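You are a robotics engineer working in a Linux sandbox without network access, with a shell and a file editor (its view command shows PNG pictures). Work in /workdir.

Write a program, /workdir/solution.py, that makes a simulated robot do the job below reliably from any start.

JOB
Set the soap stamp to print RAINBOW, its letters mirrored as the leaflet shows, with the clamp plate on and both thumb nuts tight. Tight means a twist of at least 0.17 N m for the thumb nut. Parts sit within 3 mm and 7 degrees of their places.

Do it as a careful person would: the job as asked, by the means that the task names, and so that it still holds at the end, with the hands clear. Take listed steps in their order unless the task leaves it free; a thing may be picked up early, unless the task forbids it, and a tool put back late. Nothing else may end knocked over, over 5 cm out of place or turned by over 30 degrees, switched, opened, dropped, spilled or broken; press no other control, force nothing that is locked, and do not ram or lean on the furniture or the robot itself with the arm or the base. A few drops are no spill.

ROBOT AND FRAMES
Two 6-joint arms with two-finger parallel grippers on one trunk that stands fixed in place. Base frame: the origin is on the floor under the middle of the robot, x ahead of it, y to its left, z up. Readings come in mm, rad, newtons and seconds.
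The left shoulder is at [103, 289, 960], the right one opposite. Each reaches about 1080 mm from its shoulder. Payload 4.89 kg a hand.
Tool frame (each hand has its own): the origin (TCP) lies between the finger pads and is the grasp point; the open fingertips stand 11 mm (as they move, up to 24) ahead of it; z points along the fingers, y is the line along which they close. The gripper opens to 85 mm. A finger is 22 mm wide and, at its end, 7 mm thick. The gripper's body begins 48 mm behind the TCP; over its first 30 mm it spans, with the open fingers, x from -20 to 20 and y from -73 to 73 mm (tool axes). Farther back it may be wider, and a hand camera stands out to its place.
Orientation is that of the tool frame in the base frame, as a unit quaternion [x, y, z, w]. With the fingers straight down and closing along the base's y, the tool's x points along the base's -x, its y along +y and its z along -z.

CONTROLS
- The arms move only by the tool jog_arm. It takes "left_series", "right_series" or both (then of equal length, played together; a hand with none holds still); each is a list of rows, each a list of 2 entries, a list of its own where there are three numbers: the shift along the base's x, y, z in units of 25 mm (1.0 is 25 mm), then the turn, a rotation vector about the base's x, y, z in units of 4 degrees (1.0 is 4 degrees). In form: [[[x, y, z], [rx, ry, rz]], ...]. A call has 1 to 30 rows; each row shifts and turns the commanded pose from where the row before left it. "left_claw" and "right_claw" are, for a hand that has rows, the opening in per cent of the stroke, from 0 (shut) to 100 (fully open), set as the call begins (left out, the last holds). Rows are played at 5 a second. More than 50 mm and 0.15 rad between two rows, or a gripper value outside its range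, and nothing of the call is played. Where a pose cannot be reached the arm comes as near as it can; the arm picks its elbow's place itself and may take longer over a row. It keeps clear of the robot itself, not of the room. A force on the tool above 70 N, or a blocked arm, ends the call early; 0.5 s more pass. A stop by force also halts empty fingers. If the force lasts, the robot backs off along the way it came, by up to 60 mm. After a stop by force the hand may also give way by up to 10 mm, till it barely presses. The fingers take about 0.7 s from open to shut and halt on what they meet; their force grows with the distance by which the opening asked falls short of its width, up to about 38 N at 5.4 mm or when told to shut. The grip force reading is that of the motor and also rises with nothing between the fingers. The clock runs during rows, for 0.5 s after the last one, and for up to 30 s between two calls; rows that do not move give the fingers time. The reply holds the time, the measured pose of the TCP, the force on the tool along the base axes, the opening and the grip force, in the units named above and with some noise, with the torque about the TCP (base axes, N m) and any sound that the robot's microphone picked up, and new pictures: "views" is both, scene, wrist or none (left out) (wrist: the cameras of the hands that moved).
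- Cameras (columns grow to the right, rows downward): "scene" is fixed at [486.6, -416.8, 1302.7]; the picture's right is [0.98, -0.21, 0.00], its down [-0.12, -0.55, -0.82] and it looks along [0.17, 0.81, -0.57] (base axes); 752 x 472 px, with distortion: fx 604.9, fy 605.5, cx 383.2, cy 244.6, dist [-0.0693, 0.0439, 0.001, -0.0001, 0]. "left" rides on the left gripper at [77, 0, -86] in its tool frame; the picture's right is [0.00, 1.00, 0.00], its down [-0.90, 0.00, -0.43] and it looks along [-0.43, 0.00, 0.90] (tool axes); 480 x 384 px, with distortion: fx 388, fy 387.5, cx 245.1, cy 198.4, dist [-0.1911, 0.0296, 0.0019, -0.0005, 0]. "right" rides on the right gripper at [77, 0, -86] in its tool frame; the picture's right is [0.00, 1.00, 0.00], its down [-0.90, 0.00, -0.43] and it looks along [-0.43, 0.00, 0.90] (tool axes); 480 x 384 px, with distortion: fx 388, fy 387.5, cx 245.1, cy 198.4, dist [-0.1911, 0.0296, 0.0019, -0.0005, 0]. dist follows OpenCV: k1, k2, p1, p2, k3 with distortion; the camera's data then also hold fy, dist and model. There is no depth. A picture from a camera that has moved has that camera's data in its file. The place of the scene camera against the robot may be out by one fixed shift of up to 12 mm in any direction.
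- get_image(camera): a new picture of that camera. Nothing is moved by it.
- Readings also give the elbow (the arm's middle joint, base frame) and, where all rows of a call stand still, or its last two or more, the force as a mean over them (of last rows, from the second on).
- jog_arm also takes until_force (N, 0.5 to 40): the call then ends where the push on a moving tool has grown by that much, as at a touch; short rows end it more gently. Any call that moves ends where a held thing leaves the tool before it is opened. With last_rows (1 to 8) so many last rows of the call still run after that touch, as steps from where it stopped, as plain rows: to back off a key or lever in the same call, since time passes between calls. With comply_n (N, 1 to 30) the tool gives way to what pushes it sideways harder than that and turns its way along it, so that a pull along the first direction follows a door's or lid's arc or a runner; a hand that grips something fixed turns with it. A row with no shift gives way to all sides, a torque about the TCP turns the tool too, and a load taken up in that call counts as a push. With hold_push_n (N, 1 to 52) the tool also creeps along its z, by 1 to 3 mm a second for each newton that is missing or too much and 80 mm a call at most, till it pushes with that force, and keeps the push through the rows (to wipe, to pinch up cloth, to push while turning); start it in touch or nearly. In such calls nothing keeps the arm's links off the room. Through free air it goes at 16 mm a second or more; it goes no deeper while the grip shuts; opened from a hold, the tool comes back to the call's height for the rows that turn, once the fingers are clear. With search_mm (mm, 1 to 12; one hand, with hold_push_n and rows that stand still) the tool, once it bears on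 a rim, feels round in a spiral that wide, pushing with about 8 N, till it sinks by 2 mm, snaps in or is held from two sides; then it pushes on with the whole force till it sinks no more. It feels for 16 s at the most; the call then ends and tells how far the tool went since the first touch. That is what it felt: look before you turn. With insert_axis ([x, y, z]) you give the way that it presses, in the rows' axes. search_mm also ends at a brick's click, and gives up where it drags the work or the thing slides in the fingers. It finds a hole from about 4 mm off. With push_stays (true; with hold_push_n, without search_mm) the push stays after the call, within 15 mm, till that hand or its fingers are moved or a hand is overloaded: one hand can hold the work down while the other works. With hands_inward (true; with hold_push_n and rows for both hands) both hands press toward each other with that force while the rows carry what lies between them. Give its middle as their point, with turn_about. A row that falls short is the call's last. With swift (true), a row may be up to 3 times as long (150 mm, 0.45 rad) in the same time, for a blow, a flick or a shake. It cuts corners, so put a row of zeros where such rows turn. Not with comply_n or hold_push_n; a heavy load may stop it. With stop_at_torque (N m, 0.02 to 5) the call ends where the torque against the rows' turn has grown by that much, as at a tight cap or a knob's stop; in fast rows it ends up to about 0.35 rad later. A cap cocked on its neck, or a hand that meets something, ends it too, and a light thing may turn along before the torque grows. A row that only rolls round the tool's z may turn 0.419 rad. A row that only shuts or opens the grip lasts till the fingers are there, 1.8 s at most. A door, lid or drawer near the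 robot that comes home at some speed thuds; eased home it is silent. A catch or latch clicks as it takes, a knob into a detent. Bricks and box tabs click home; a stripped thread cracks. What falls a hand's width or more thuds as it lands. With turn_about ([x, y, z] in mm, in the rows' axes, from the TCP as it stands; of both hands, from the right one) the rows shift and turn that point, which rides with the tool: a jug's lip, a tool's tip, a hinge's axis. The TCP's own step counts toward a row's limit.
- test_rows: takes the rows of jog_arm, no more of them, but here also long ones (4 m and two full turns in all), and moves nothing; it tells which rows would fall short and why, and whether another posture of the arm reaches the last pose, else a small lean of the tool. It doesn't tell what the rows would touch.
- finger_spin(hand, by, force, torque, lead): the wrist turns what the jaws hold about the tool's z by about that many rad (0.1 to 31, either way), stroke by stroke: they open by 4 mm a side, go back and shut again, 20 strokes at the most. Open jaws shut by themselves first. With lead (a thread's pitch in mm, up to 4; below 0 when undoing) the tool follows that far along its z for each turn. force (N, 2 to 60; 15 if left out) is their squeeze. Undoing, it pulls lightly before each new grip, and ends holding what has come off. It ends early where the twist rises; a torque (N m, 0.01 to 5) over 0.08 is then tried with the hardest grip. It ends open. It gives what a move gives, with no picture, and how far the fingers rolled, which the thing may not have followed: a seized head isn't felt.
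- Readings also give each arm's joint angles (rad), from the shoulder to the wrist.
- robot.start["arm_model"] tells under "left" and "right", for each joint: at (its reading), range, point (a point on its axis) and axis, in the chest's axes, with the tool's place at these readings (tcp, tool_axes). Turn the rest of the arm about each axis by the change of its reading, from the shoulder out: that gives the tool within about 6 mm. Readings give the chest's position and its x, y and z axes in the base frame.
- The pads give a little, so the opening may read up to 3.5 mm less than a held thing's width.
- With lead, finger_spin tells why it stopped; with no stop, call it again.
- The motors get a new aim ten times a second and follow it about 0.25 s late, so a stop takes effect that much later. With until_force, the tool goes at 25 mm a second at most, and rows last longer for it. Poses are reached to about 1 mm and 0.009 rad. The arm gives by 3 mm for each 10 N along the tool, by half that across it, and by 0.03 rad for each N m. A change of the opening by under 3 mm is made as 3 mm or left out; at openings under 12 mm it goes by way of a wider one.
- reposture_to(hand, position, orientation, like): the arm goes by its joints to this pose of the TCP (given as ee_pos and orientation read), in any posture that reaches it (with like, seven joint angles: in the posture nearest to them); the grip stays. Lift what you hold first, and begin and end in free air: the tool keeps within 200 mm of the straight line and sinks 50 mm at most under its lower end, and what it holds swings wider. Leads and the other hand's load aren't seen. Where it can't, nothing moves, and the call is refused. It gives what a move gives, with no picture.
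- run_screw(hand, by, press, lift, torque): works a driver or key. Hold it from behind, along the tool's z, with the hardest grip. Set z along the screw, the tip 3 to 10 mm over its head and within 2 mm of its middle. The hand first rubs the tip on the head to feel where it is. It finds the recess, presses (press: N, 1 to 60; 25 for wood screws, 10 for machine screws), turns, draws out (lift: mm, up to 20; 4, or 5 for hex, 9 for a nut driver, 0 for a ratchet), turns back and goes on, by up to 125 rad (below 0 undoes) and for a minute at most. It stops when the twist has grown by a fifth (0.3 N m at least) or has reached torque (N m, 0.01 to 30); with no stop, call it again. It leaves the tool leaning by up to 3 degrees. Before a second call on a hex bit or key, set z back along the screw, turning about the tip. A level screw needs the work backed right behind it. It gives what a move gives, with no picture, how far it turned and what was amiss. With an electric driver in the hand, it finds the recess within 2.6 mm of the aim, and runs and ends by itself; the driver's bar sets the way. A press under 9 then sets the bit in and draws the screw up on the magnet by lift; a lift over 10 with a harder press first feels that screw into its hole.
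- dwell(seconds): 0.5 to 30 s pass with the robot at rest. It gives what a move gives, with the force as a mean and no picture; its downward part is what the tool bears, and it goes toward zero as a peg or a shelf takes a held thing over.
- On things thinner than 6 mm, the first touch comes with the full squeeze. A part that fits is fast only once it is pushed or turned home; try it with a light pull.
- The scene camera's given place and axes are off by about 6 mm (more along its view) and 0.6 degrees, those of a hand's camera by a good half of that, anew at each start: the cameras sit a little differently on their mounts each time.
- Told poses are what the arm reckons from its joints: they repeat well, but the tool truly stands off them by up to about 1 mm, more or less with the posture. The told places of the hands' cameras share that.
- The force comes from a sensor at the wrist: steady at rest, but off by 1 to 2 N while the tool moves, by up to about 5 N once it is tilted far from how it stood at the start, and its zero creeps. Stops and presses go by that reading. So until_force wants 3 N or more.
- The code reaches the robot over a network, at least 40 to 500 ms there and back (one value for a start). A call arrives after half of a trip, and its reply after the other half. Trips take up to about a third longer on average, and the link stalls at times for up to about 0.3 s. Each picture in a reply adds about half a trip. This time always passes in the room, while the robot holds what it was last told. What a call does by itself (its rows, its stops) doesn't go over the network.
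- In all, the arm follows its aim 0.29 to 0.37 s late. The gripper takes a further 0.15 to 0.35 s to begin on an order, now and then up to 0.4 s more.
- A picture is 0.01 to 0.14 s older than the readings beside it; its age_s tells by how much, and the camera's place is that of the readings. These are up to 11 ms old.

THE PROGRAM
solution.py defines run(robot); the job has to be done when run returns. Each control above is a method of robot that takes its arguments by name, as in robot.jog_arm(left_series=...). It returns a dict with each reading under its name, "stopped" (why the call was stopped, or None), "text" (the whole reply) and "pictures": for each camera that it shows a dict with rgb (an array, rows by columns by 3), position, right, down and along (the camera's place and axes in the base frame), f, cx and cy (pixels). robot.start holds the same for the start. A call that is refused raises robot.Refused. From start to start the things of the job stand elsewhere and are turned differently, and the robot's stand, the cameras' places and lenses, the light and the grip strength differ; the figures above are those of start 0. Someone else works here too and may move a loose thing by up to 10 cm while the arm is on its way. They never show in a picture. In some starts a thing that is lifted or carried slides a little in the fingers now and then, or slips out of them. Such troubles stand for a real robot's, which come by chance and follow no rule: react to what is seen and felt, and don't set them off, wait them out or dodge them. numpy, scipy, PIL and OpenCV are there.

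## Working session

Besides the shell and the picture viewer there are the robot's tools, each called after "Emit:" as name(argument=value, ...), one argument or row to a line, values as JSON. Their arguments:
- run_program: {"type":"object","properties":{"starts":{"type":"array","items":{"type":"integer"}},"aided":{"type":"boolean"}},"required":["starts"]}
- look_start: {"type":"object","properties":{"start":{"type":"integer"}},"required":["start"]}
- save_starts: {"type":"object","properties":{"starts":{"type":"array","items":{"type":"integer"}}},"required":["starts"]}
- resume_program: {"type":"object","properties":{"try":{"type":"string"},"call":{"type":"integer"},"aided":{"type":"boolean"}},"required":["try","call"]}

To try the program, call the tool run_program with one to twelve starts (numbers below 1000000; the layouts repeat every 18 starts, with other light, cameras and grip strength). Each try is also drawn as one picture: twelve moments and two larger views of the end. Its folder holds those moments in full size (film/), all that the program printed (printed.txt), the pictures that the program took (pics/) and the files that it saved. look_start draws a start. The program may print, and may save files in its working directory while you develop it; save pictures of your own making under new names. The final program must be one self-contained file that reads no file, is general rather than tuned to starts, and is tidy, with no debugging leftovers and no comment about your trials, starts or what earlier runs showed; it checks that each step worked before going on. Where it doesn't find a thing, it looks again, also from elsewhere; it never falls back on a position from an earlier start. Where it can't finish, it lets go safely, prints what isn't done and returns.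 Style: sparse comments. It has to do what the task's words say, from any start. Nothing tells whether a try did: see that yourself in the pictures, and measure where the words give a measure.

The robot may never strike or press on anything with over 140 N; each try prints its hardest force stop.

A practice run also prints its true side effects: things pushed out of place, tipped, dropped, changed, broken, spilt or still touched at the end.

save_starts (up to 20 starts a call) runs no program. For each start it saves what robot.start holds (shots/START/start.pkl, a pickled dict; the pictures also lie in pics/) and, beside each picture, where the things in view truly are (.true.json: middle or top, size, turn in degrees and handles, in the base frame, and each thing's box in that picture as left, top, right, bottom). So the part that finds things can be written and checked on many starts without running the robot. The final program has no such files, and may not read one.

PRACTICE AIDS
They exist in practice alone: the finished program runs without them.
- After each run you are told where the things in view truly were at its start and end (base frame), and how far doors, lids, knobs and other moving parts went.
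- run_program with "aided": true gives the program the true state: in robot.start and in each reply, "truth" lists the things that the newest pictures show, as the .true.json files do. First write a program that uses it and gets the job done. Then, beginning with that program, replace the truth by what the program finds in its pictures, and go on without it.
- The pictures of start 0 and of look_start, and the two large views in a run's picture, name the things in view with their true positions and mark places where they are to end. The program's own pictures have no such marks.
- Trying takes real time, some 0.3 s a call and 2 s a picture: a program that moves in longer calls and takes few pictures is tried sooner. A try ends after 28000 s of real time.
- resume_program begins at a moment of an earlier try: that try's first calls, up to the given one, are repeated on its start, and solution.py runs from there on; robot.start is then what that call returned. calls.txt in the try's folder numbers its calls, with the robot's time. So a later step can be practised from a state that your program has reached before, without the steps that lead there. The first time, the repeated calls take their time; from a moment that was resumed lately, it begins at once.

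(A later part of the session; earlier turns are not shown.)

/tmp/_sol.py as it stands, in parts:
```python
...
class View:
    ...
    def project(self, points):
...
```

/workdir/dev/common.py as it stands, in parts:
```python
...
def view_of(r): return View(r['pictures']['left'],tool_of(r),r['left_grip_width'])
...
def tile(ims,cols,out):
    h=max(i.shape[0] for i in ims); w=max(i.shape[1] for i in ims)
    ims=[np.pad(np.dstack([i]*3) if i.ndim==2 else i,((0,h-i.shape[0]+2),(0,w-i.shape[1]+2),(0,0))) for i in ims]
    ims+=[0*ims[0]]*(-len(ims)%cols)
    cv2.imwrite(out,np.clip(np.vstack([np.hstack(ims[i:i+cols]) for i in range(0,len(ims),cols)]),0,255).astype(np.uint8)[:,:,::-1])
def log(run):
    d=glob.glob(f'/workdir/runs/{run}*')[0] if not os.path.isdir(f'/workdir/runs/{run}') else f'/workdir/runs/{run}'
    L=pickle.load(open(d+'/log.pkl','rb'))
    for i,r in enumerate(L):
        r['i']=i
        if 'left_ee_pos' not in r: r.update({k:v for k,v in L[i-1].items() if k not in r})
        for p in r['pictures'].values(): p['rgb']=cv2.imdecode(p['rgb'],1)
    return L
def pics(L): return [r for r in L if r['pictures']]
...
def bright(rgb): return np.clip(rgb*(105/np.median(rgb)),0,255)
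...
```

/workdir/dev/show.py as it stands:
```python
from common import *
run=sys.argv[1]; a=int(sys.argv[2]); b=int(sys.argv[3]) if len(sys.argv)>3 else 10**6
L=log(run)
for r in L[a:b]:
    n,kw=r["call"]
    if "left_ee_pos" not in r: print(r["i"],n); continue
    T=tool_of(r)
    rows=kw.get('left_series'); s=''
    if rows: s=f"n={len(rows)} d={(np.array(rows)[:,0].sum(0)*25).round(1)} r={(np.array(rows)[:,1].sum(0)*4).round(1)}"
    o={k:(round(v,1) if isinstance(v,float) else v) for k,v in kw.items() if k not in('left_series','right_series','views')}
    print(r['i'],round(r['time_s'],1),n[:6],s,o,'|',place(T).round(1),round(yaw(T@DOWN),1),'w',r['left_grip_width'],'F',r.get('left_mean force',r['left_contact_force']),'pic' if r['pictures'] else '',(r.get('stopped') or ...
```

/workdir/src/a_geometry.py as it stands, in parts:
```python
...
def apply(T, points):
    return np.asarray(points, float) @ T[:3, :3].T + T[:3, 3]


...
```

Emit:
run_program(
  starts=[90,91,92,93,94,95,96,97,98],
)

```text
start 90: the program ran to its end; ended at 710 s after 194 calls; force stops 0; side effects: none; picture: runs/026_start90/film.png
truly, at the start (base frame, mm): stamp holder middle [619.0, 178.0, 758.0], turned -82.0 degrees; w letter block middle [531.0, 442.0, 758.0], turned 104.0 degrees; o letter block middle [729.0, 290.0, 758.0], turned -32.0 degrees; b letter block middle [719.0, 341.0, 758.0], turned -55.0 degrees; n letter block middle [798.0, 347.0, 758.0], turned 70.0 degrees; i letter block middle [591.0, 434.0, 758.0], turned -86.0 degrees; a letter block middle [660.0, 324.0, 758.0], turned 57.0 degrees; r letter block middle [536.0, 153.0, 758.0], turned 180.0 degrees; clamp plate middle [735.0, 136.0, 758.0], turned -95.0 degrees; thumb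 nut middle [511.0, 291.0, 747.0], turned -178.0 degrees; thumb nut middle [599.0, 498.0, 747.0], turned 111.0 degrees; lid middle [767.0, -100.0, 845.0], turned -20.0 degrees; lid middle [818.0, -62.0, 845.0], turned -40.0 degrees; purple dye bottle middle [767.0, -100.0, 805.0], turned -20.0 degrees; e letter block middle [536.0, 208.0, 758.0], turned -88.0 degrees; p letter block middle [543.0, 396.0, 758.0], turned -87.0 degrees
truly, at the end (base frame, mm): stamp holder middle [618.0, 179.0, 758.0], turned -82.0 degrees; w letter block middle [612.0, 222.0, 770.0], turned -82.0 degrees; o letter block middle [615.0, 203.0, 770.0], turned -82.0 degrees; b letter block middle [617.0, 188.0, 770.0], turned -82.0 degrees; n letter block middle [619.0, 174.0, 770.0], turned 98.0 degrees; i letter block middle [621.0, 162.0, 770.0], turned 98.0 degrees; a letter block middle [623.0, 149.0, 770.0], turned -81.0 degrees; r letter block middle [625.0, 133.0, 770.0], turned -82.0 degrees; clamp plate middle [618.0, 178.0, 764.0], turned -82.0 degrees; thumb nut middle [631.0, 92.0, 775.0], turned 50.0 degrees; thumb nut middle [606.0, 266.0, 775.0], turned 24.0 degrees; e letter block middle [536.0, 208.0, 758.0], turned -88.0 degrees; plate rest middle [735.0, 136.0, 747.0], turned -95.0 degrees; lid middle [818.0, -62.0, 845.0], turned -40.0 degrees; lid middle [767.0, -100.0, 845.0], turned -20.0 degrees; red dye bottle middle [818.0, -62.0, 805.0], turned -40.0 degrees
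the fingers missed the nut; trying again
the stamp is set to RAINBOW

start 91: the program ran to its end; ended at 750 s after 191 calls; force stops 0; side effects: none; picture: runs/026_start91/film.png
truly, at the start (base frame, mm): stamp holder middle [738.0, 106.0, 758.0], turned -90.0 degrees; w letter block middle [674.0, 110.0, 758.0], turned 6.0 degrees; o letter block middle [641.0, -4.0, 758.0], turned 28.0 degrees; b letter block middle [665.0, 49.0, 758.0], turned -106.0 degrees; n letter block middle [696.0, 391.0, 758.0], turned -102.0 degrees; i letter block middle [827.0, 314.0, 758.0], turned -97.0 degrees; a letter block middle [880.0, 252.0, 758.0], turned 176.0 degrees; r letter block middle [642.0, 254.0, 758.0], turned 169.0 degrees; clamp plate middle [822.0, 125.0, 758.0], turned -98.0 degrees; thumb nut middle [693.0, 286.0, 747.0], turned 120.0 degrees; thumb nut middle [723.0, 342.0, 747.0], turned 70.0 degrees; lid middle [867.0, -150.0, 845.0], turned -20.0 degrees; e letter block middle [636.0, 158.0, 758.0], turned -88.0 degrees; p letter block middle [643.0, 346.0, 758.0], turned -87.0 degrees; purple dye bottle middle [867.0, -150.0, 805.0], turned -20.0 degrees; lid middle [918.0, -112.0, 845.0], turned -40.0 degrees
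truly, at the end (base frame, mm): stamp holder middle [737.0, 107.0, 758.0], turned -90.0 degrees; w letter block middle [738.0, 151.0, 770.0], turned -90.0 degrees; o letter block middle [737.0, 132.0, 770.0], turned -90.0 degrees; b letter block middle [737.0, 116.0, 770.0], turned -90.0 degrees; n letter block middle [738.0, 102.0, 770.0], turned -90.0 degrees; i letter block middle [738.0, 90.0, 770.0], turned 90.0 degrees; a letter block middle [738.0, 77.0, 770.0], turned -90.0 degrees; r letter block middle [737.0, 61.0, 770.0], turned -90.0 degrees; clamp plate middle [737.0, 107.0, 764.0], turned -90.0 degrees; thumb nut middle [738.0, 195.0, 775.0], turned 169.0 degrees; thumb nut middle [737.0, 19.0, 775.0], turned 33.0 degrees; plate rest middle [822.0, 125.0, 747.0], turned -98.0 degrees; e letter block middle [636.0, 158.0, 758.0], turned -88.0 degrees; lid middle [918.0, -112.0, 845.0], turned -40.0 degrees; lid middle [867.0, -150.0, 845.0], turned -20.0 degrees; red dye bottle middle [918.0, -112.0, 805.0], turned -40.0 degrees
the stamp is set to RAINBOW

start 92: the program ran to its end; ended at 604 s after 170 calls; force stops 0; side effects: none; picture: runs/026_start92/film.png
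truly, at the start (base frame, mm): stamp holder middle [719.0, 216.0, 758.0], turned -88.0 degrees; w letter block middle [764.0, 359.0, 758.0], turned 16.0 degrees; o letter block middle [765.0, 484.0, 758.0], turned -3.0 degrees; b letter block middle [681.0, 71.0, 758.0], turned 24.0 degrees; n letter block middle [640.0, 299.0, 758.0], turned -104.0 degrees; i letter block middle [912.0, 109.0, 758.0], turned 89.0 degrees; a letter block middle [717.0, 376.0, 758.0], turned 30.0 degrees; r letter block middle [638.0, 350.0, 758.0], turned -60.0 degrees; clamp plate middle [813.0, 197.0, 758.0], turned -86.0 degrees; thumb nut middle [923.0, 152.0, 747.0], turned 114.0 degrees; thumb nut middle [643.0, 151.0, 747.0], turned -96.0 degrees; p letter block middle [643.0, 396.0, 758.0], turned -87.0 degrees; lid middle [867.0, -100.0, 845.0], turned -20.0 degrees; e letter block middle [636.0, 208.0, 758.0], turned -88.0 degrees; purple dye bottle middle [867.0, -100.0, 805.0], turned -20.0 degrees; lid middle [918.0, -62.0, 845.0], turned -40.0 degrees
truly, at the end (base frame, mm): stamp holder middle [719.0, 223.0, 758.0], turned -88.0 degrees; w letter block middle [718.0, 268.0, 770.0], turned -88.0 degrees; o letter block middle [718.0, 249.0, 770.0], turned 92.0 degrees; b letter block middle [719.0, 233.0, 770.0], turned -88.0 degrees; n letter block middle [719.0, 219.0, 770.0], turned 92.0 degrees; i letter block middle [720.0, 206.0, 770.0], turned -88.0 degrees; a letter block middle [717.0, 376.0, 758.0], turned 30.0 degrees; r letter block middle [638.0, 350.0, 758.0], turned -60.0 degrees; clamp plate middle [813.0, 197.0, 758.0], turned -86.0 degrees; thumb nut middle [923.0, 152.0, 747.0], turned 114.0 degrees; thumb nut middle [643.0, 151.0, 747.0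], turned -96.0 degrees; plate rest middle [813.0, 197.0, 747.0], turned -86.0 degrees; e letter block middle [636.0, 208.0, 758.0], turned -88.0 degrees; lid middle [918.0, -62.0, 845.0], turned -40.0 degrees; lid middle [867.0, -100.0, 845.0], turned -20.0 degrees; red dye bottle middle [918.0, -62.0, 805.0], turned -40.0 degrees
the letter I is not on its seat; trying again
the letter I lay out of reach of a good grasp; trying again
the letter I lay out of reach of a good grasp; trying again
the letter I lay out of reach of a good grasp; trying again
the letter I lay out of reach of a good grasp; trying again
the letter I lay out of reach of a good grasp; trying again
the letter I lay out of reach of a good grasp; trying again
the letter I lay out of reach of a good grasp; trying again
the letter I lay out of reach of a good grasp; trying again
the letter I lay out of reach of a good grasp; trying again
one step kept going wrong; not done: letter I, letter A, letter R, clamp plate, first thumb nut, second thumb nut

start 93: the program ran to its end; ended at 821 s after 245 calls; force stops 0; side effects: none; picture: runs/026_start93/film.png
truly, at the start (base frame, mm): stamp holder middle [704.0, 161.0, 758.0], turned -89.0 degrees; w letter block middle [623.0, 194.0, 758.0], turned -169.0 degrees; o letter block middle [694.0, 16.0, 758.0], turned 163.0 degrees; b letter block middle [631.0, 289.0, 758.0], turned -152.0 degrees; n letter block middle [827.0, 276.0, 758.0], turned -172.0 degrees; i letter block middle [647.0, 492.0, 758.0], turned 145.0 degrees; a letter block middle [782.0, 298.0, 758.0], turned 152.0 degrees; r letter block middle [789.0, 251.0, 758.0], turned -83.0 degrees; clamp plate middle [811.0, 111.0, 758.0], turned -91.0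 degrees; thumb nut middle [662.0, 391.0, 747.0], turned -32.0 degrees; thumb nut middle [623.0, 22.0, 747.0], turned 16.0 degrees; p letter block middle [643.0, 346.0, 758.0], turned -87.0 degrees; e letter block middle [636.0, 158.0, 758.0], turned -88.0 degrees; lid middle [867.0, -150.0, 845.0], turned -20.0 degrees; purple dye bottle middle [867.0, -150.0, 805.0], turned -20.0 degrees; lid middle [918.0, -112.0, 845.0], turned -40.0 degrees
truly, at the end (base frame, mm): stamp holder middle [704.0, 161.0, 758.0], turned -88.0 degrees; w letter block middle [703.0, 205.0, 770.0], turned -88.0 degrees; o letter block middle [704.0, 186.0, 770.0], turned 92.0 degrees; b letter block middle [704.0, 171.0, 770.0], turned -88.0 degrees; n letter block middle [705.0, 157.0, 770.0], turned 92.0 degrees; i letter block middle [705.0, 144.0, 770.0], turned 92.0 degrees; a letter block middle [706.0, 131.0, 770.0], turned -88.0 degrees; r letter block middle [706.0, 115.0, 770.0], turned -88.0 degrees; clamp plate middle [705.0, 162.0, 764.0], turned -88.0 degrees; thumb nut middle [707.0, 74.0, 775.0], turned -101.0 degrees; thumb nut middle [702.0, 249.0, 775.0], turned 74.0 degrees; e letter block middle [636.0, 158.0, 758.0], turned -88.0 degrees; plate rest middle [811.0, 111.0, 747.0], turned -91.0 degrees; p letter block middle [643.0, 346.0, 758.0], turned -87.0 degrees; leaflet middle [1033.0, 250.0, 873.0], turned -93.0 degrees; lid middle [918.0, -112.0, 845.0], turned -40.0 degrees
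the stamp is set to RAINBOW

start 94: the program ran to its end; ended at 868 s after 267 calls; force stops 0; side effects: none; picture: runs/026_start94/film.png
truly, at the start (base frame, mm): stamp holder middle [722.0, 144.0, 758.0], turned -81.0 degrees; w letter block middle [829.0, 284.0, 758.0], turned 144.0 degrees; o letter block middle [621.0, 289.0, 758.0], turned 174.0 degrees; b letter block middle [709.0, -3.0, 758.0], turned 32.0 degrees; n letter block middle [854.0, 207.0, 758.0], turned 159.0 degrees; i letter block middle [742.0, 362.0, 758.0], turned -171.0 degrees; a letter block middle [837.0, 381.0, 758.0], turned 15.0 degrees; r letter block middle [661.0, 299.0, 758.0], turned -110.0 degrees; clamp plate middle [831.0, 55.0, 758.0], turned -95.0 degrees; thumb nut middle [633.0, 225.0, 747.0], turned -76.0 degrees; thumb nut middle [629.0, 431.0, 747.0], turned -48.0 degrees; lid middle [867.0, -150.0, 845.0], turned -20.0 degrees; e letter block middle [636.0, 158.0, 758.0], turned -88.0 degrees; purple dye bottle middle [867.0, -150.0, 805.0], turned -20.0 degrees; lid middle [918.0, -112.0, 845.0], turned -40.0 degrees; plate rest middle [831.0, 55.0, 747.0], turned -95.0 degrees
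truly, at the end (base frame, mm): stamp holder middle [722.0, 145.0, 758.0], turned -81.0 degrees; w letter block middle [715.0, 188.0, 770.0], turned -81.0 degrees; o letter block middle [718.0, 169.0, 770.0], turned -81.0 degrees; b letter block middle [721.0, 154.0, 770.0], turned -81.0 degrees; n letter block middle [723.0, 140.0, 770.0], turned 99.0 degrees; i letter block middle [724.0, 128.0, 770.0], turned 99.0 degrees; a letter block middle [727.0, 115.0, 770.0], turned -81.0 degrees; r letter block middle [729.0, 100.0, 770.0], turned -82.0 degrees; clamp plate middle [722.0, 145.0, 764.0], turned -81.0 degrees; thumb nut middle [708.0, 232.0, 775.0], turned -2.0 degrees; thumb nut middle [735.0, 58.0, 775.0], turned -127.0 degrees; e letter block middle [636.0, 158.0, 758.0], turned -88.0 degrees; plate rest middle [831.0, 55.0, 747.0], turned -95.0 degrees; lid middle [918.0, -112.0, 845.0], turned -40.0 degrees; lid middle [867.0, -150.0, 845.0], turned -20.0 degrees; red dye bottle middle [918.0, -112.0, 805.0], turned -40.0 degrees
the fingers missed the nut; trying again
the nut did not go in; trying again
the stamp is set to RAINBOW

start 95: the program ran to its end; ended at 900 s after 246 calls; force stops 0; side effects: none; picture: runs/026_start95/film.png
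truly, at the start (base frame, mm): stamp holder middle [776.0, 241.0, 758.0], turned -82.0 degrees; w letter block middle [690.0, 378.0, 758.0], turned 92.0 degrees; o letter block middle [689.0, 109.0, 758.0], turned 13.0 degrees; b letter block middle [863.0, 401.0, 758.0], turned 78.0 degrees; n letter block middle [852.0, 324.0, 758.0], turned -83.0 degrees; i letter block middle [771.0, 408.0, 758.0], turned 43.0 degrees; a letter block middle [905.0, 357.0, 758.0], turned 139.0 degrees; r letter block middle [678.0, 68.0, 758.0], turned 94.0 degrees; clamp plate middle [866.0, 194.0, 758.0], turned -95.0 degrees; thumb nut middle [842.0, 537.0, 747.0], turned 157.0 degrees; thumb nut middle [778.0, 474.0, 747.0], turned 25.0 degrees; p letter block middle [693.0, 446.0, 758.0], turned -87.0 degrees; e letter block middle [686.0, 258.0, 758.0], turned -88.0 degrees; lid middle [917.0, -50.0, 845.0], turned -20.0 degrees; purple dye bottle middle [917.0, -50.0, 805.0], turned -20.0 degrees; lid middle [968.0, -12.0, 845.0], turned -40.0 degrees
truly, at the end (base frame, mm): stamp holder middle [776.0, 241.0, 758.0], turned -82.0 degrees; w letter block middle [769.0, 285.0, 770.0], turned -82.0 degrees; o letter block middle [773.0, 266.0, 770.0], turned 98.0 degrees; b letter block middle [775.0, 251.0, 770.0], turned -82.0 degrees; n letter block middle [777.0, 236.0, 770.0], turned -83.0 degrees; i letter block middle [779.0, 224.0, 770.0], turned 97.0 degrees; a letter block middle [781.0, 211.0, 770.0], turned -83.0 degrees; r letter block middle [783.0, 195.0, 770.0], turned -82.0 degrees; clamp plate middle [776.0, 241.0, 764.0], turned -81.0 degrees; thumb nut middle [788.0, 154.0, 775.0], turned 122.0 degrees; thumb nut middle [763.0, 328.0, 775.0],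 turned 80.0 degrees; e letter block middle [686.0, 258.0, 758.0], turned -88.0 degrees; plate rest middle [866.0, 194.0, 747.0], turned -95.0 degrees; p letter block middle [693.0, 446.0, 758.0], turned -87.0 degrees; lid middle [968.0, -12.0, 845.0], turned -40.0 degrees; lid middle [917.0, -50.0, 845.0], turned -20.0 degrees
a part slipped out of the fingers; trying again
a part slipped out of the fingers; trying again
a part slipped out of the fingers; trying again
the stamp is set to RAINBOW

start 96: the program ran to its end; ended at 695 s after 190 calls; force stops 0; side effects: none; picture: runs/026_start96/film.png
truly, at the start (base frame, mm): stamp holder middle [619.0, 230.0, 758.0], turned -87.0 degrees; w letter block middle [734.0, 323.0, 758.0], turned 160.0 degrees; o letter block middle [539.0, 178.0, 758.0], turned -115.0 degrees; b letter block middle [545.0, 332.0, 758.0], turned -157.0 degrees; n letter block middle [633.0, 586.0, 758.0], turned 25.0 degrees; i letter block middle [525.0, 220.0, 758.0], turned 148.0 degrees; a letter block middle [733.0, 382.0, 758.0], turned 5.0 degrees; r letter block middle [806.0, 196.0, 758.0], turned 121.0 degrees; clamp plate middle [712.0, 158.0, 758.0], turned -101.0 degrees; thumb nut middle [561.0, 515.0, 747.0], turned 165.0 degrees; thumb nut middle [639.0, 484.0, 747.0], turned -40.0 degrees; lid middle [767.0, -50.0, 845.0], turned -20.0 degrees; lid middle [818.0, -12.0, 845.0], turned -40.0 degrees; purple dye bottle middle [767.0, -50.0, 805.0], turned -20.0 degrees; p letter block middle [543.0, 446.0, 758.0], turned -87.0 degrees; lid middle [854.0, -38.0, 845.0], turned -10.0 degrees
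truly, at the end (base frame, mm): stamp holder middle [619.0, 230.0, 758.0], turned -87.0 degrees; w letter block middle [617.0, 274.0, 770.0], turned -87.0 degrees; o letter block middle [618.0, 255.0, 770.0], turned 93.0 degrees; b letter block middle [619.0, 240.0, 770.0], turned -87.0 degrees; n letter block middle [619.0, 225.0, 770.0], turned 93.0 degrees; i letter block middle [620.0, 213.0, 770.0], turned 93.0 degrees; a letter block middle [621.0, 200.0, 770.0], turned -87.0 degrees; r letter block middle [621.0, 183.0, 770.0], turned -86.0 degrees; clamp plate middle [620.0, 230.0, 764.0], turned -87.0 degrees; thumb nut middle [623.0, 142.0, 775.0], turned 131.0 degrees; thumb nut middle [614.0, 318.0, 775.0], turned 19.0 degrees; e letter block middle [536.0, 258.0, 758.0], turned -88.0 degrees; plate rest middle [712.0, 158.0, 747.0], turned -101.0 degrees; p letter block middle [543.0, 446.0, 758.0], turned -87.0 degrees; lid middle [818.0, -12.0, 845.0], turned -40.0 degrees; lid middle [767.0, -50.0, 845.0], turned -20.0 degrees
the stamp is set to RAINBOW

start 97: the program ran to its end; ended at 714 s after 168 calls; force stops 0; side effects: none; picture: runs/026_start97/film.png
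truly, at the start (base frame, mm): stamp holder middle [735.0, 230.0, 758.0], turned -86.0 degrees; w letter block middle [888.0, 268.0, 758.0], turned 0.0 degrees; o letter block middle [624.0, 377.0, 758.0], turned -65.0 degrees; b letter block middle [597.0, 83.0, 758.0], turned 139.0 degrees; n letter block middle [860.0, 443.0, 758.0], turned -66.0 degrees; i letter block middle [670.0, 207.0, 758.0], turned 53.0 degrees; a letter block middle [782.0, 485.0, 758.0], turned -116.0 degrees; r letter block middle [893.0, 176.0, 758.0], turned 36.0 degrees; clamp plate middle [822.0, 243.0, 758.0], turned -90.0 degrees; thumb nut middle [790.0, 435.0, 747.0], turned -131.0 degrees; thumb nut middle [698.0, 377.0, 747.0], turned 154.0 degrees; p letter block middle [643.0, 446.0, 758.0], turned -87.0 degrees; e letter block middle [636.0, 258.0, 758.0], turned -88.0 degrees
truly, at the end (base frame, mm): stamp holder middle [735.0, 231.0, 758.0], turned -86.0 degrees; w letter block middle [732.0, 275.0, 770.0], turned -86.0 degrees; o letter block middle [733.0, 255.0, 770.0], turned 94.0 degrees; b letter block middle [734.0, 240.0, 770.0], turned -86.0 degrees; n letter block middle [735.0, 226.0, 770.0], turned -86.0 degrees; i letter block middle [735.0, 213.0, 770.0], turned -86.0 degrees; a letter block middle [737.0, 201.0, 770.0], turned -86.0 degrees; r letter block middle [737.0, 185.0, 770.0], turned -86.0 degrees; clamp plate middle [735.0, 230.0, 764.0], turned -86.0 degrees; thumb nut middle [729.0, 318.0, 775.0], turned -68.0 degrees; thumb nut middle [740.0, 143.0, 775.0], turned 127.0 degrees; e letter block middle [636.0, 258.0, 758.0], turned -88.0 degrees; plate rest middle [822.0, 243.0, 747.0], turned -90.0 degrees; p letter block middle [643.0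, 446.0, 758.0], turned -87.0 degrees; lid middle [918.0, -12.0, 845.0], turned -40.0 degrees; lid middle [867.0, -50.0, 845.0], turned -20.0 degrees
the stamp is set to RAINBOW

start 98: the program ran to its end; ended at 777 s after 196 calls; force stops 0; side effects: none; picture: runs/026_start98/film.png
truly, at the start (base frame, mm): stamp holder middle [715.0, 135.0, 758.0], turned -91.0 degrees; w letter block middle [832.0, 363.0, 758.0], turned 98.0 degrees; o letter block middle [676.0, 431.0, 758.0], turned 130.0 degrees; b letter block middle [644.0, 200.0, 758.0], turned 32.0 degrees; n letter block middle [801.0, 309.0, 758.0], turned -43.0 degrees; i letter block middle [642.0, 63.0, 758.0], turned 157.0 degrees; a letter block middle [657.0, 297.0, 758.0], turned -12.0 degrees; r letter block middle [812.0, -3.0, 758.0], turned 175.0 degrees; clamp plate middle [853.0, 135.0, 758.0], turned -66.0 degrees; thumb nut middle [612.0, 106.0, 747.0], turned -99.0 degrees; thumb nut middle [854.0, 281.0, 747.0], turned -21.0 degrees; lid middle [867.0, -150.0, 845.0], turned -20.0 degrees; e letter block middle [636.0, 158.0, 758.0], turned -88.0 degrees; p letter block middle [643.0, 346.0, 758.0], turned -87.0 degrees; purple dye bottle middle [867.0, -150.0, 805.0], turned -20.0 degrees; lid middle [918.0, -112.0, 845.0], turned -40.0 degrees
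truly, at the end (base frame, mm): stamp holder middle [715.0, 137.0, 758.0], turned -91.0 degrees; w letter block middle [716.0, 180.0, 770.0], turned -91.0 degrees; o letter block middle [715.0, 161.0, 770.0], turned -91.0 degrees; b letter block middle [715.0, 146.0, 770.0], turned -91.0 degrees; n letter block middle [715.0, 132.0, 770.0], turned 89.0 degrees; i letter block middle [715.0, 119.0, 770.0], turned 89.0 degrees; a letter block middle [715.0, 106.0, 770.0], turned -91.0 degrees; r letter block middle [715.0, 90.0, 770.0], turned -90.0 degrees; clamp plate middle [715.0, 137.0, 764.0], turned -90.0 degrees; thumb nut middle [714.0, 49.0, 775.0], turned -101.0 degrees; thumb nut middle [716.0, 225.0, 775.0], turned 36.0 degrees; e letter block middle [636.0, 158.0, 758.0], turned -88.0 degrees; plate rest middle [853.0, 135.0, 747.0], turned -66.0 degrees; p letter block middle [643.0, 346.0, 758.0], turned -87.0 degrees; lid middle [918.0, -112.0, 845.0], turned -40.0 degrees; lid middle [867.0, -150.0, 845.0], turned -20.0 degrees
the stamp is set to RAINBOW
```

```bash
cd /workdir; grep -v "^\[[0-9]*\]   first" runs/026_start92/dbg.txt | cut -c1-150 | sed -n '/take N/,$p' | head -48; grep -n "slide" runs/026_start92/dbg.txt | head -24 | cut -c1-100
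```

```text
[66] take N [639.18 299.45 757.16] 77 0 heading, lean ((-103.04405636691251), array([0., 0.])) 18 30 t 138.1
[71]   grip N 0.39 27 0.59 [-0.15  0.   -0.42] -0.47
[71]   refit holder 0.71 171 0.0 [ 0.71 -0.19] -0.08
[73]   grip N 0.41 27 0.59 [-0.19 -0.   -0.26] -0.58
[73]   refit holder 0.58 127 0.0 [ 0.38 -0.12] -0.22
[75]   sink (0, 0) [-0.01  0.09 10.33] True [-0.11  0.3   0.03] [ 0.13  1.   -0.3 ]
[77]   slide [0.89 0.17 1.03] [ 0.11  0.57 -0.7 ]
[78]   slide [0.4  0.58 1.13] [ 1.66  0.65 -0.52]
[80]   refit holder 0.64 248 0.0 [-0.6  -0.28] 0.11
[80]   shows N 0.85 -0.0 [0. 0.]
[80] CHECKPOINT 4 t 168.3
[81] take I [911.46 108.83 757.11] 90 0 heading, lean ((90.16552598423792), array([0., 0.])) 18 30 t 170.7
[86]   grip I 0.42 67 0.64 [-0.21 -0.04  4.65] -0.5
[86]   refit holder 0.66 180 0.0 [-0.44  0.17] 0.14
[88]   grip I 0.55 48 0.65 [-0.   -0.    5.01] 0.02
[88]   refit holder 0.62 174 0.0 [-0.2   0.18] -0.26
[89]   sink (0, 0) [ 0.    0.15 10.34] False [ 0.    0.15 -2.36] [-0.08 -0.03  3.08]
[92]   grip I 0.56 55 0.67 [-3.42 -0.    1.94] -7.88
[92]   refit holder 0.6 169 0.0 [0.17 0.13] -0.07
[99]   sink (0, 0.6) [-0.93  0.37 10.38] True [-0.58  0.2   5.57] [ 3.74  1.08 -0.7 ]
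[100]   grip I 0.54 32 0.69 [-0.79 -0.03  5.94] 0.0
[102]   slide [-2.16  0.42  3.47] [ 9.41 -0.06 -0.21]
[103]   slide [-2.16  0.54  3.57] [ 9.29 -0.05 -0.09]
[104]   slide [-3.25  0.75  3.87] [ 9.3  -0.22 -0.34]
[105]   slide [-4.75  0.9   3.87] [ 9.11 -0.07 -0.28]
[106]   slide [-5.85  0.84  4.07] [ 8.44  0.12 -0.44]
[107]   slide [-6.66  0.5   3.47] [ 8.67  1.04 -0.48]
[109]   refit holder 0.55 243 0.0 [0.27 0.02] 0.23
[110]   refit holder 0.6 307 0.0 [ 1.05 -0.21] 0.02
[111]   refit holder 0.61 236 0.0 [-0.32  0.12] 0.1
[112] TROUBLE the letter I is not on its seat [726.3 209.1 862. ] 84.6
[112] CHECKPOINT 4 t 231.1
[117]   stray I [0.47 0.34 0.4 ] [718.   178.25 759.48] [ 0.89  0.35 -0.31] [0.38, 0.4, 0.38, 0.34, 0.36, 0.4, 0.38, 0.36]
[117] TROUBLE the letter I lay out of reach of a good grasp [732.7 161.9 904. ] 84.6
[117] CHECKPOINT 4 t 247.7
[123]   stray I [0.66 0.19 0.64] [597.04 273.23 770.69] [ 0.6  -0.8  -0.09] [0.34, 0.32, 0.29, 0.28, 0.35, 0.36, 0.5, 0.49]
[127]   stray I [0.29 0.03 0.66] [582.5  267.45 767.5 ] [ 0.27  0.06 -0.96] [0.28, 0.26, 0.24, 0.32, 0.27, 0.27, 0.32, 0.33]
[131]   stray I [0.55 0.2  0.44] [705.03 206.71 771.19] [ 0.09 -0.03 -1.  ] [0.4, 0.39, 0.39, 0.38, 0.38, 0.35, 0.36, 0.29]
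[131] TROUBLE the letter I lay out of reach of a good grasp [690.4  76.2 929. ] 84.6
[131] CHECKPOINT 4 t 327.2
[137]   stray I [0.6  0.09 0.67] [614.22 173.61 792.96] [ 0.6  -0.4   0.69] [0.35, 0.34, 0.33, 0.33, 0.44, 0.45, 0.28, 0.33]
[137] TROUBLE the letter I lay out of reach of a good grasp [748.  160.1 929.4] 84.6
[137] CHECKPOINT 4 t 365.1
[139] TROUBLE the letter I lay out of reach of a good grasp [748.  159.9 932.3] 84.6
[139] CHECKPOINT 4 t 388.1
[145]   stray I [0.32 0.48 0.25] [719.56 206.4  767.36] [-0.01  0.01  1.  ] [0.35, 0.33, 0.33, 0.3, 0.31, 0.31, 0.26, 0.32]
[145] TROUBLE the letter I lay out of reach of a good grasp [733.8 149.4 929.1] 84.6
[145] CHECKPOINT 4 t 423.7
14:[18]   slide [ 1.8  -0.41  1.25] [-0.04  1.08 -0.13]
15:[19]   slide [0.92 0.03 1.25] [-0.39  1.07  0.13]
16:[20]   slide [-0.18 -0.02  1.15] [0.28 0.43 0.17]
17:[21]   slide [-0.22  0.23  1.05] [ 2.03 -0.24  0.31]
33:[46]   slide [1.84 0.08 1.96] [ 0.3   2.98 -0.22]
34:[47]   slide [0.54 0.04 2.06] [0.99 3.2  0.02]
35:[48]   slide [0.19 0.11 2.05] [3.22 2.92 0.06]
46:[62]   slide [ 1.28 -0.03  1.21] [0.2  0.87 0.69]
47:[63]   slide [1.04 0.03 1.  ] [ 1.71 -0.18 -0.05]
58:[77]   slide [0.89 0.17 1.03] [ 0.11  0.57 -0.7 ]
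59:[78]   slide [0.4  0.58 1.13] [ 1.66  0.65 -0.52]
74:[102]   slide [-2.16  0.42  3.47] [ 9.41 -0.06 -0.21]
75:[103]   slide [-2.16  0.54  3.57] [ 9.29 -0.05 -0.09]
76:[104]   slide [-3.25  0.75  3.87] [ 9.3  -0.22 -0.34]
77:[105]   slide [-4.75  0.9   3.87] [ 9.11 -0.07 -0.28]
78:[106]   slide [-5.85  0.84  4.07] [ 8.44  0.12 -0.44]
79:[107]   slide [-6.66  0.5   3.47] [ 8.67  1.04 -0.48]
```

```bash
cd /workdir && python3 dev/show.py 026_start92 81 112 | cut -c1-200; cat > dev/q5.py <<'E'
from common import *
run=sys.argv[1]; idx=[int(a) for a in sys.argv[2:]]
L=log(run)
def crop(i):
    v=view_of(L[i]); c=v.project(apply(v.tool,[0,0,22])); c[1]=min(c[1],384-85)
    return cv2.resize(cv2.getRectSubPix(bright(v.rgb).astype(np.float32),(170,170),(float(c[0]),float(c[1]))),None,fx=2.8,fy=2.8,interpolation=cv2.INTER_CUBIC)
tile([crop(i) for i in idx],3,'/workdir/view/q.png')
E
python3 - <<'E'
import sys; sys.path.insert(0,'/workdir/dev')
from common import *
print([r['i'] for r in pics(log('026_start92')) if 80<r['i']<113])
E
```

```text
81 170.7 jog_ar n=8 d=[193.1 -89.8  -8.6] r=[ 0.4  0.6 -3. ] {'left_claw': 35.3} | [912.4 116.4 838.3] 88.5 w 30.8 F [0.84, 0.13, 0.2] pic  
82 174.8 jog_ar n=16 d=[ -1.    0.2 -60.3] r=[-0.1  0.1  1.6] {'until_force': 7} | [911.1 116.6 778.1] 90.2 w 30.8 F [0.62, 0.36, 0.05]   
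83 176.4 jog_ar n=1 d=[0. 0. 0.] r=[0. 0. 0.] {'left_claw': 0.0} | [911.2 116.6 778.4] 90.2 w 17.9 F [0.73, 0.52, 0.35]   
84 176.4 get_im  {'camera': 'left'} | [911.2 116.6 778.4] 90.2 w 17.9 F [0.73, 0.52, 0.35] pic  
85 178.2 jog_ar n=5 d=[ 0.  0. 56.] r=[-0.  0.  0.] {} | [911.6 116.4 834.1] 90.2 w 17.9 F [0.4, 0.3, -0.3]   
86 184.1 jog_ar n=26 d=[-192.    72.3    2.3] r=[  -0.     0.1 -178.1] {} | [719.4 188.8 836.8] -87.6 w 17.9 F [0.42, -0.01, -0.07] pic  
87 187.8 jog_ar n=13 d=[  0.4   0.2 -30.3] r=[ 0.3  0.4 -0.2] {'until_force': 5} | [720.  189.1 805.7] -88.1 w 17.9 F [0.11, 0.0, -0.2]   
88 187.8 get_im  {'camera': 'left'} | [720.  189.1 805.7] -88.1 w 17.9 F [0.11, 0.0, -0.2] pic  
89 191.2 jog_ar n=12 d=[  0.   0. -14.] r=[0. 0. 0.] {'until_force': 4.0} | [720.  189.1 793. ] -88.1 w 17.9 F [-0.03, 0.08, 3.08]   
90 192.4 jog_ar n=2 d=[ 0.  0. 13.] r=[ 0.  0. -0.] {} | [719.7 189.3 805.1] -88.1 w 17.9 F [1.0, 0.4, -0.1]   
91 193.7 jog_ar n=3 d=[0.7 0.1 1.8] r=[-0.4 -0.   0. ] {'until_force': 5} | [720.7 188.8 806.9] -88.1 w 17.9 F [0.9, -0.04, -0.83]   
92 193.7 get_im  {'camera': 'left'} | [720.7 188.8 806.9] -88.1 w 17.9 F [0.9, -0.04, -0.83] pic  
93 195.6 jog_ar n=4 d=[-0.1 -1.6 -5. ] r=[ 7.9  0.  -0.1] {'until_force': 5} | [719.9 185.9 801.6] -88.0 w 17.9 F [0.33, -2.97, 0.07]   
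94 197.1 jog_ar n=4 d=[1. 1. 0.] r=[0.5 0.5 0. ] {} | [721.5 185.7 801.9] -88.0 w 17.9 F [0.3, -5.2, -0.4]   
95 198.6 jog_ar n=4 d=[-1.  2.  0.] r=[-0.5 -0.5  0. ] {} | [720.5 186.6 802.4] -88.0 w 17.9 F [0.5, -8.4, -0.3]   
96 200.1 jog_ar n=4 d=[ 0.  1. -1.] r=[0.5 0.  0. ] {} | [720.  188.1 801.4] -87.9 w 17.9 F [1.1, -8.1, 0.4]   
97 201.6 jog_ar n=4 d=[ 1. -1.  0.] r=[0.5 1.  0. ] {} | [721.3 187.6 801.2] -88.3 w 17.9 F [-0.6, -6.8, 1.2]   
98 203.1 jog_ar n=4 d=[-1.  0.  1.] r=[-1. -1.  0.] {} | [720.2 188.3 801.8] -88.1 w 17.9 F [0.0, -5.7, 0.1]   
99 205.0 jog_ar n=12 d=[  0.   0. -14.] r=[0. 0. 0.] {'until_force': 4.0} | [720. 188. 797.] -88.0 w 17.9 F [1.2, -3.7, -0.7]  stopped in row 6 (left hand): the force on the tool changed by as much 
100 205.0 get_im  {'camera': 'left'} | [720. 188. 797.] -88.0 w 17.9 F [1.2, -3.7, -0.7] pic  
101 207.0 jog_ar n=4 d=[-0.  1.  1.] r=[0. 0. 0.] {} | [720.7 188.4 799.1] -88.1 w 17.9 F [-0.11, -8.43, -0.7]   
102 208.5 jog_ar n=4 d=[-0.  1.  0.] r=[0. 0. 0.] {} | [720.4 189.7 798.6] -88.1 w 17.9 F [0.25, -9.41, -0.21]   
103 210.0 jog_ar n=4 d=[-0.  1.  0.] r=[0. 0. 0.] {} | [720.4 189.7 798.7] -88.1 w 17.9 F [0.26, -9.29, -0.09]   
104 211.6 jog_ar n=4 d=[-0.  1.  0.] r=[0. 0. 0.] {} | [720.7 190.8 799. ] -88.1 w 17.9 F [0.09, -9.3, -0.34]   
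105 213.1 jog_ar n=4 d=[-0.  1.  0.] r=[0. 0. 0.] {} | [720.8 192.3 799. ] -88.1 w 17.9 F [0.23, -9.11, -0.28]   
106 214.6 jog_ar n=4 d=[-0.  1.  0.] r=[0. 0. 0.] {} | [720.7 193.4 799.2] -88.1 w 17.9 F [0.4, -8.43, -0.44]   
107 216.1 jog_ar n=4 d=[-0.  1.  0.] r=[0. 0. 0.] {} | [720.2 194.2 798.6] -88.2 w 17.9 F [1.33, -8.63, -0.48]   
108 218.2 jog_ar n=1 d=[0. 0. 0.] r=[0. 0. 0.] {'left_claw': 32.9} | [720.3 193.7 798.3] -88.1 w 28.1 F [0.62, -0.35, -0.36]   
109 219.7 jog_ar n=4 d=[ 0.  0. 56.] r=[0. 0. 0.] {} | [720.3 197.4 855. ] -88.1 w 28.1 F [0.04, 0.26, -0.23] pic  
110 223.3 jog_ar n=14 d=[11.4  2.2  6.6] r=[-7.5 -6.1 87.9] {'left_claw': 100.0} | [731.3 199.5 861.8] 0.0 w 84.6 F [1.02, 0.26, -0.81] pic  
111 226.5 jog_ar n=11 d=[ -5.8 -11.3  -0.2] r=[ -0.2  -0.2 -60. ] {'left_claw': 100.0} | [725.5 188.7 861.6] -59.7 w 84.6 F [0.6, 0.75, -0.89] pic  
[81, 84, 86, 88, 92, 100, 109, 110, 111, 112]
```

```bash
cd /workdir && python3 dev/q5.py 026_start92 84 86 92 100 109 110
```

```text
(no output)
```

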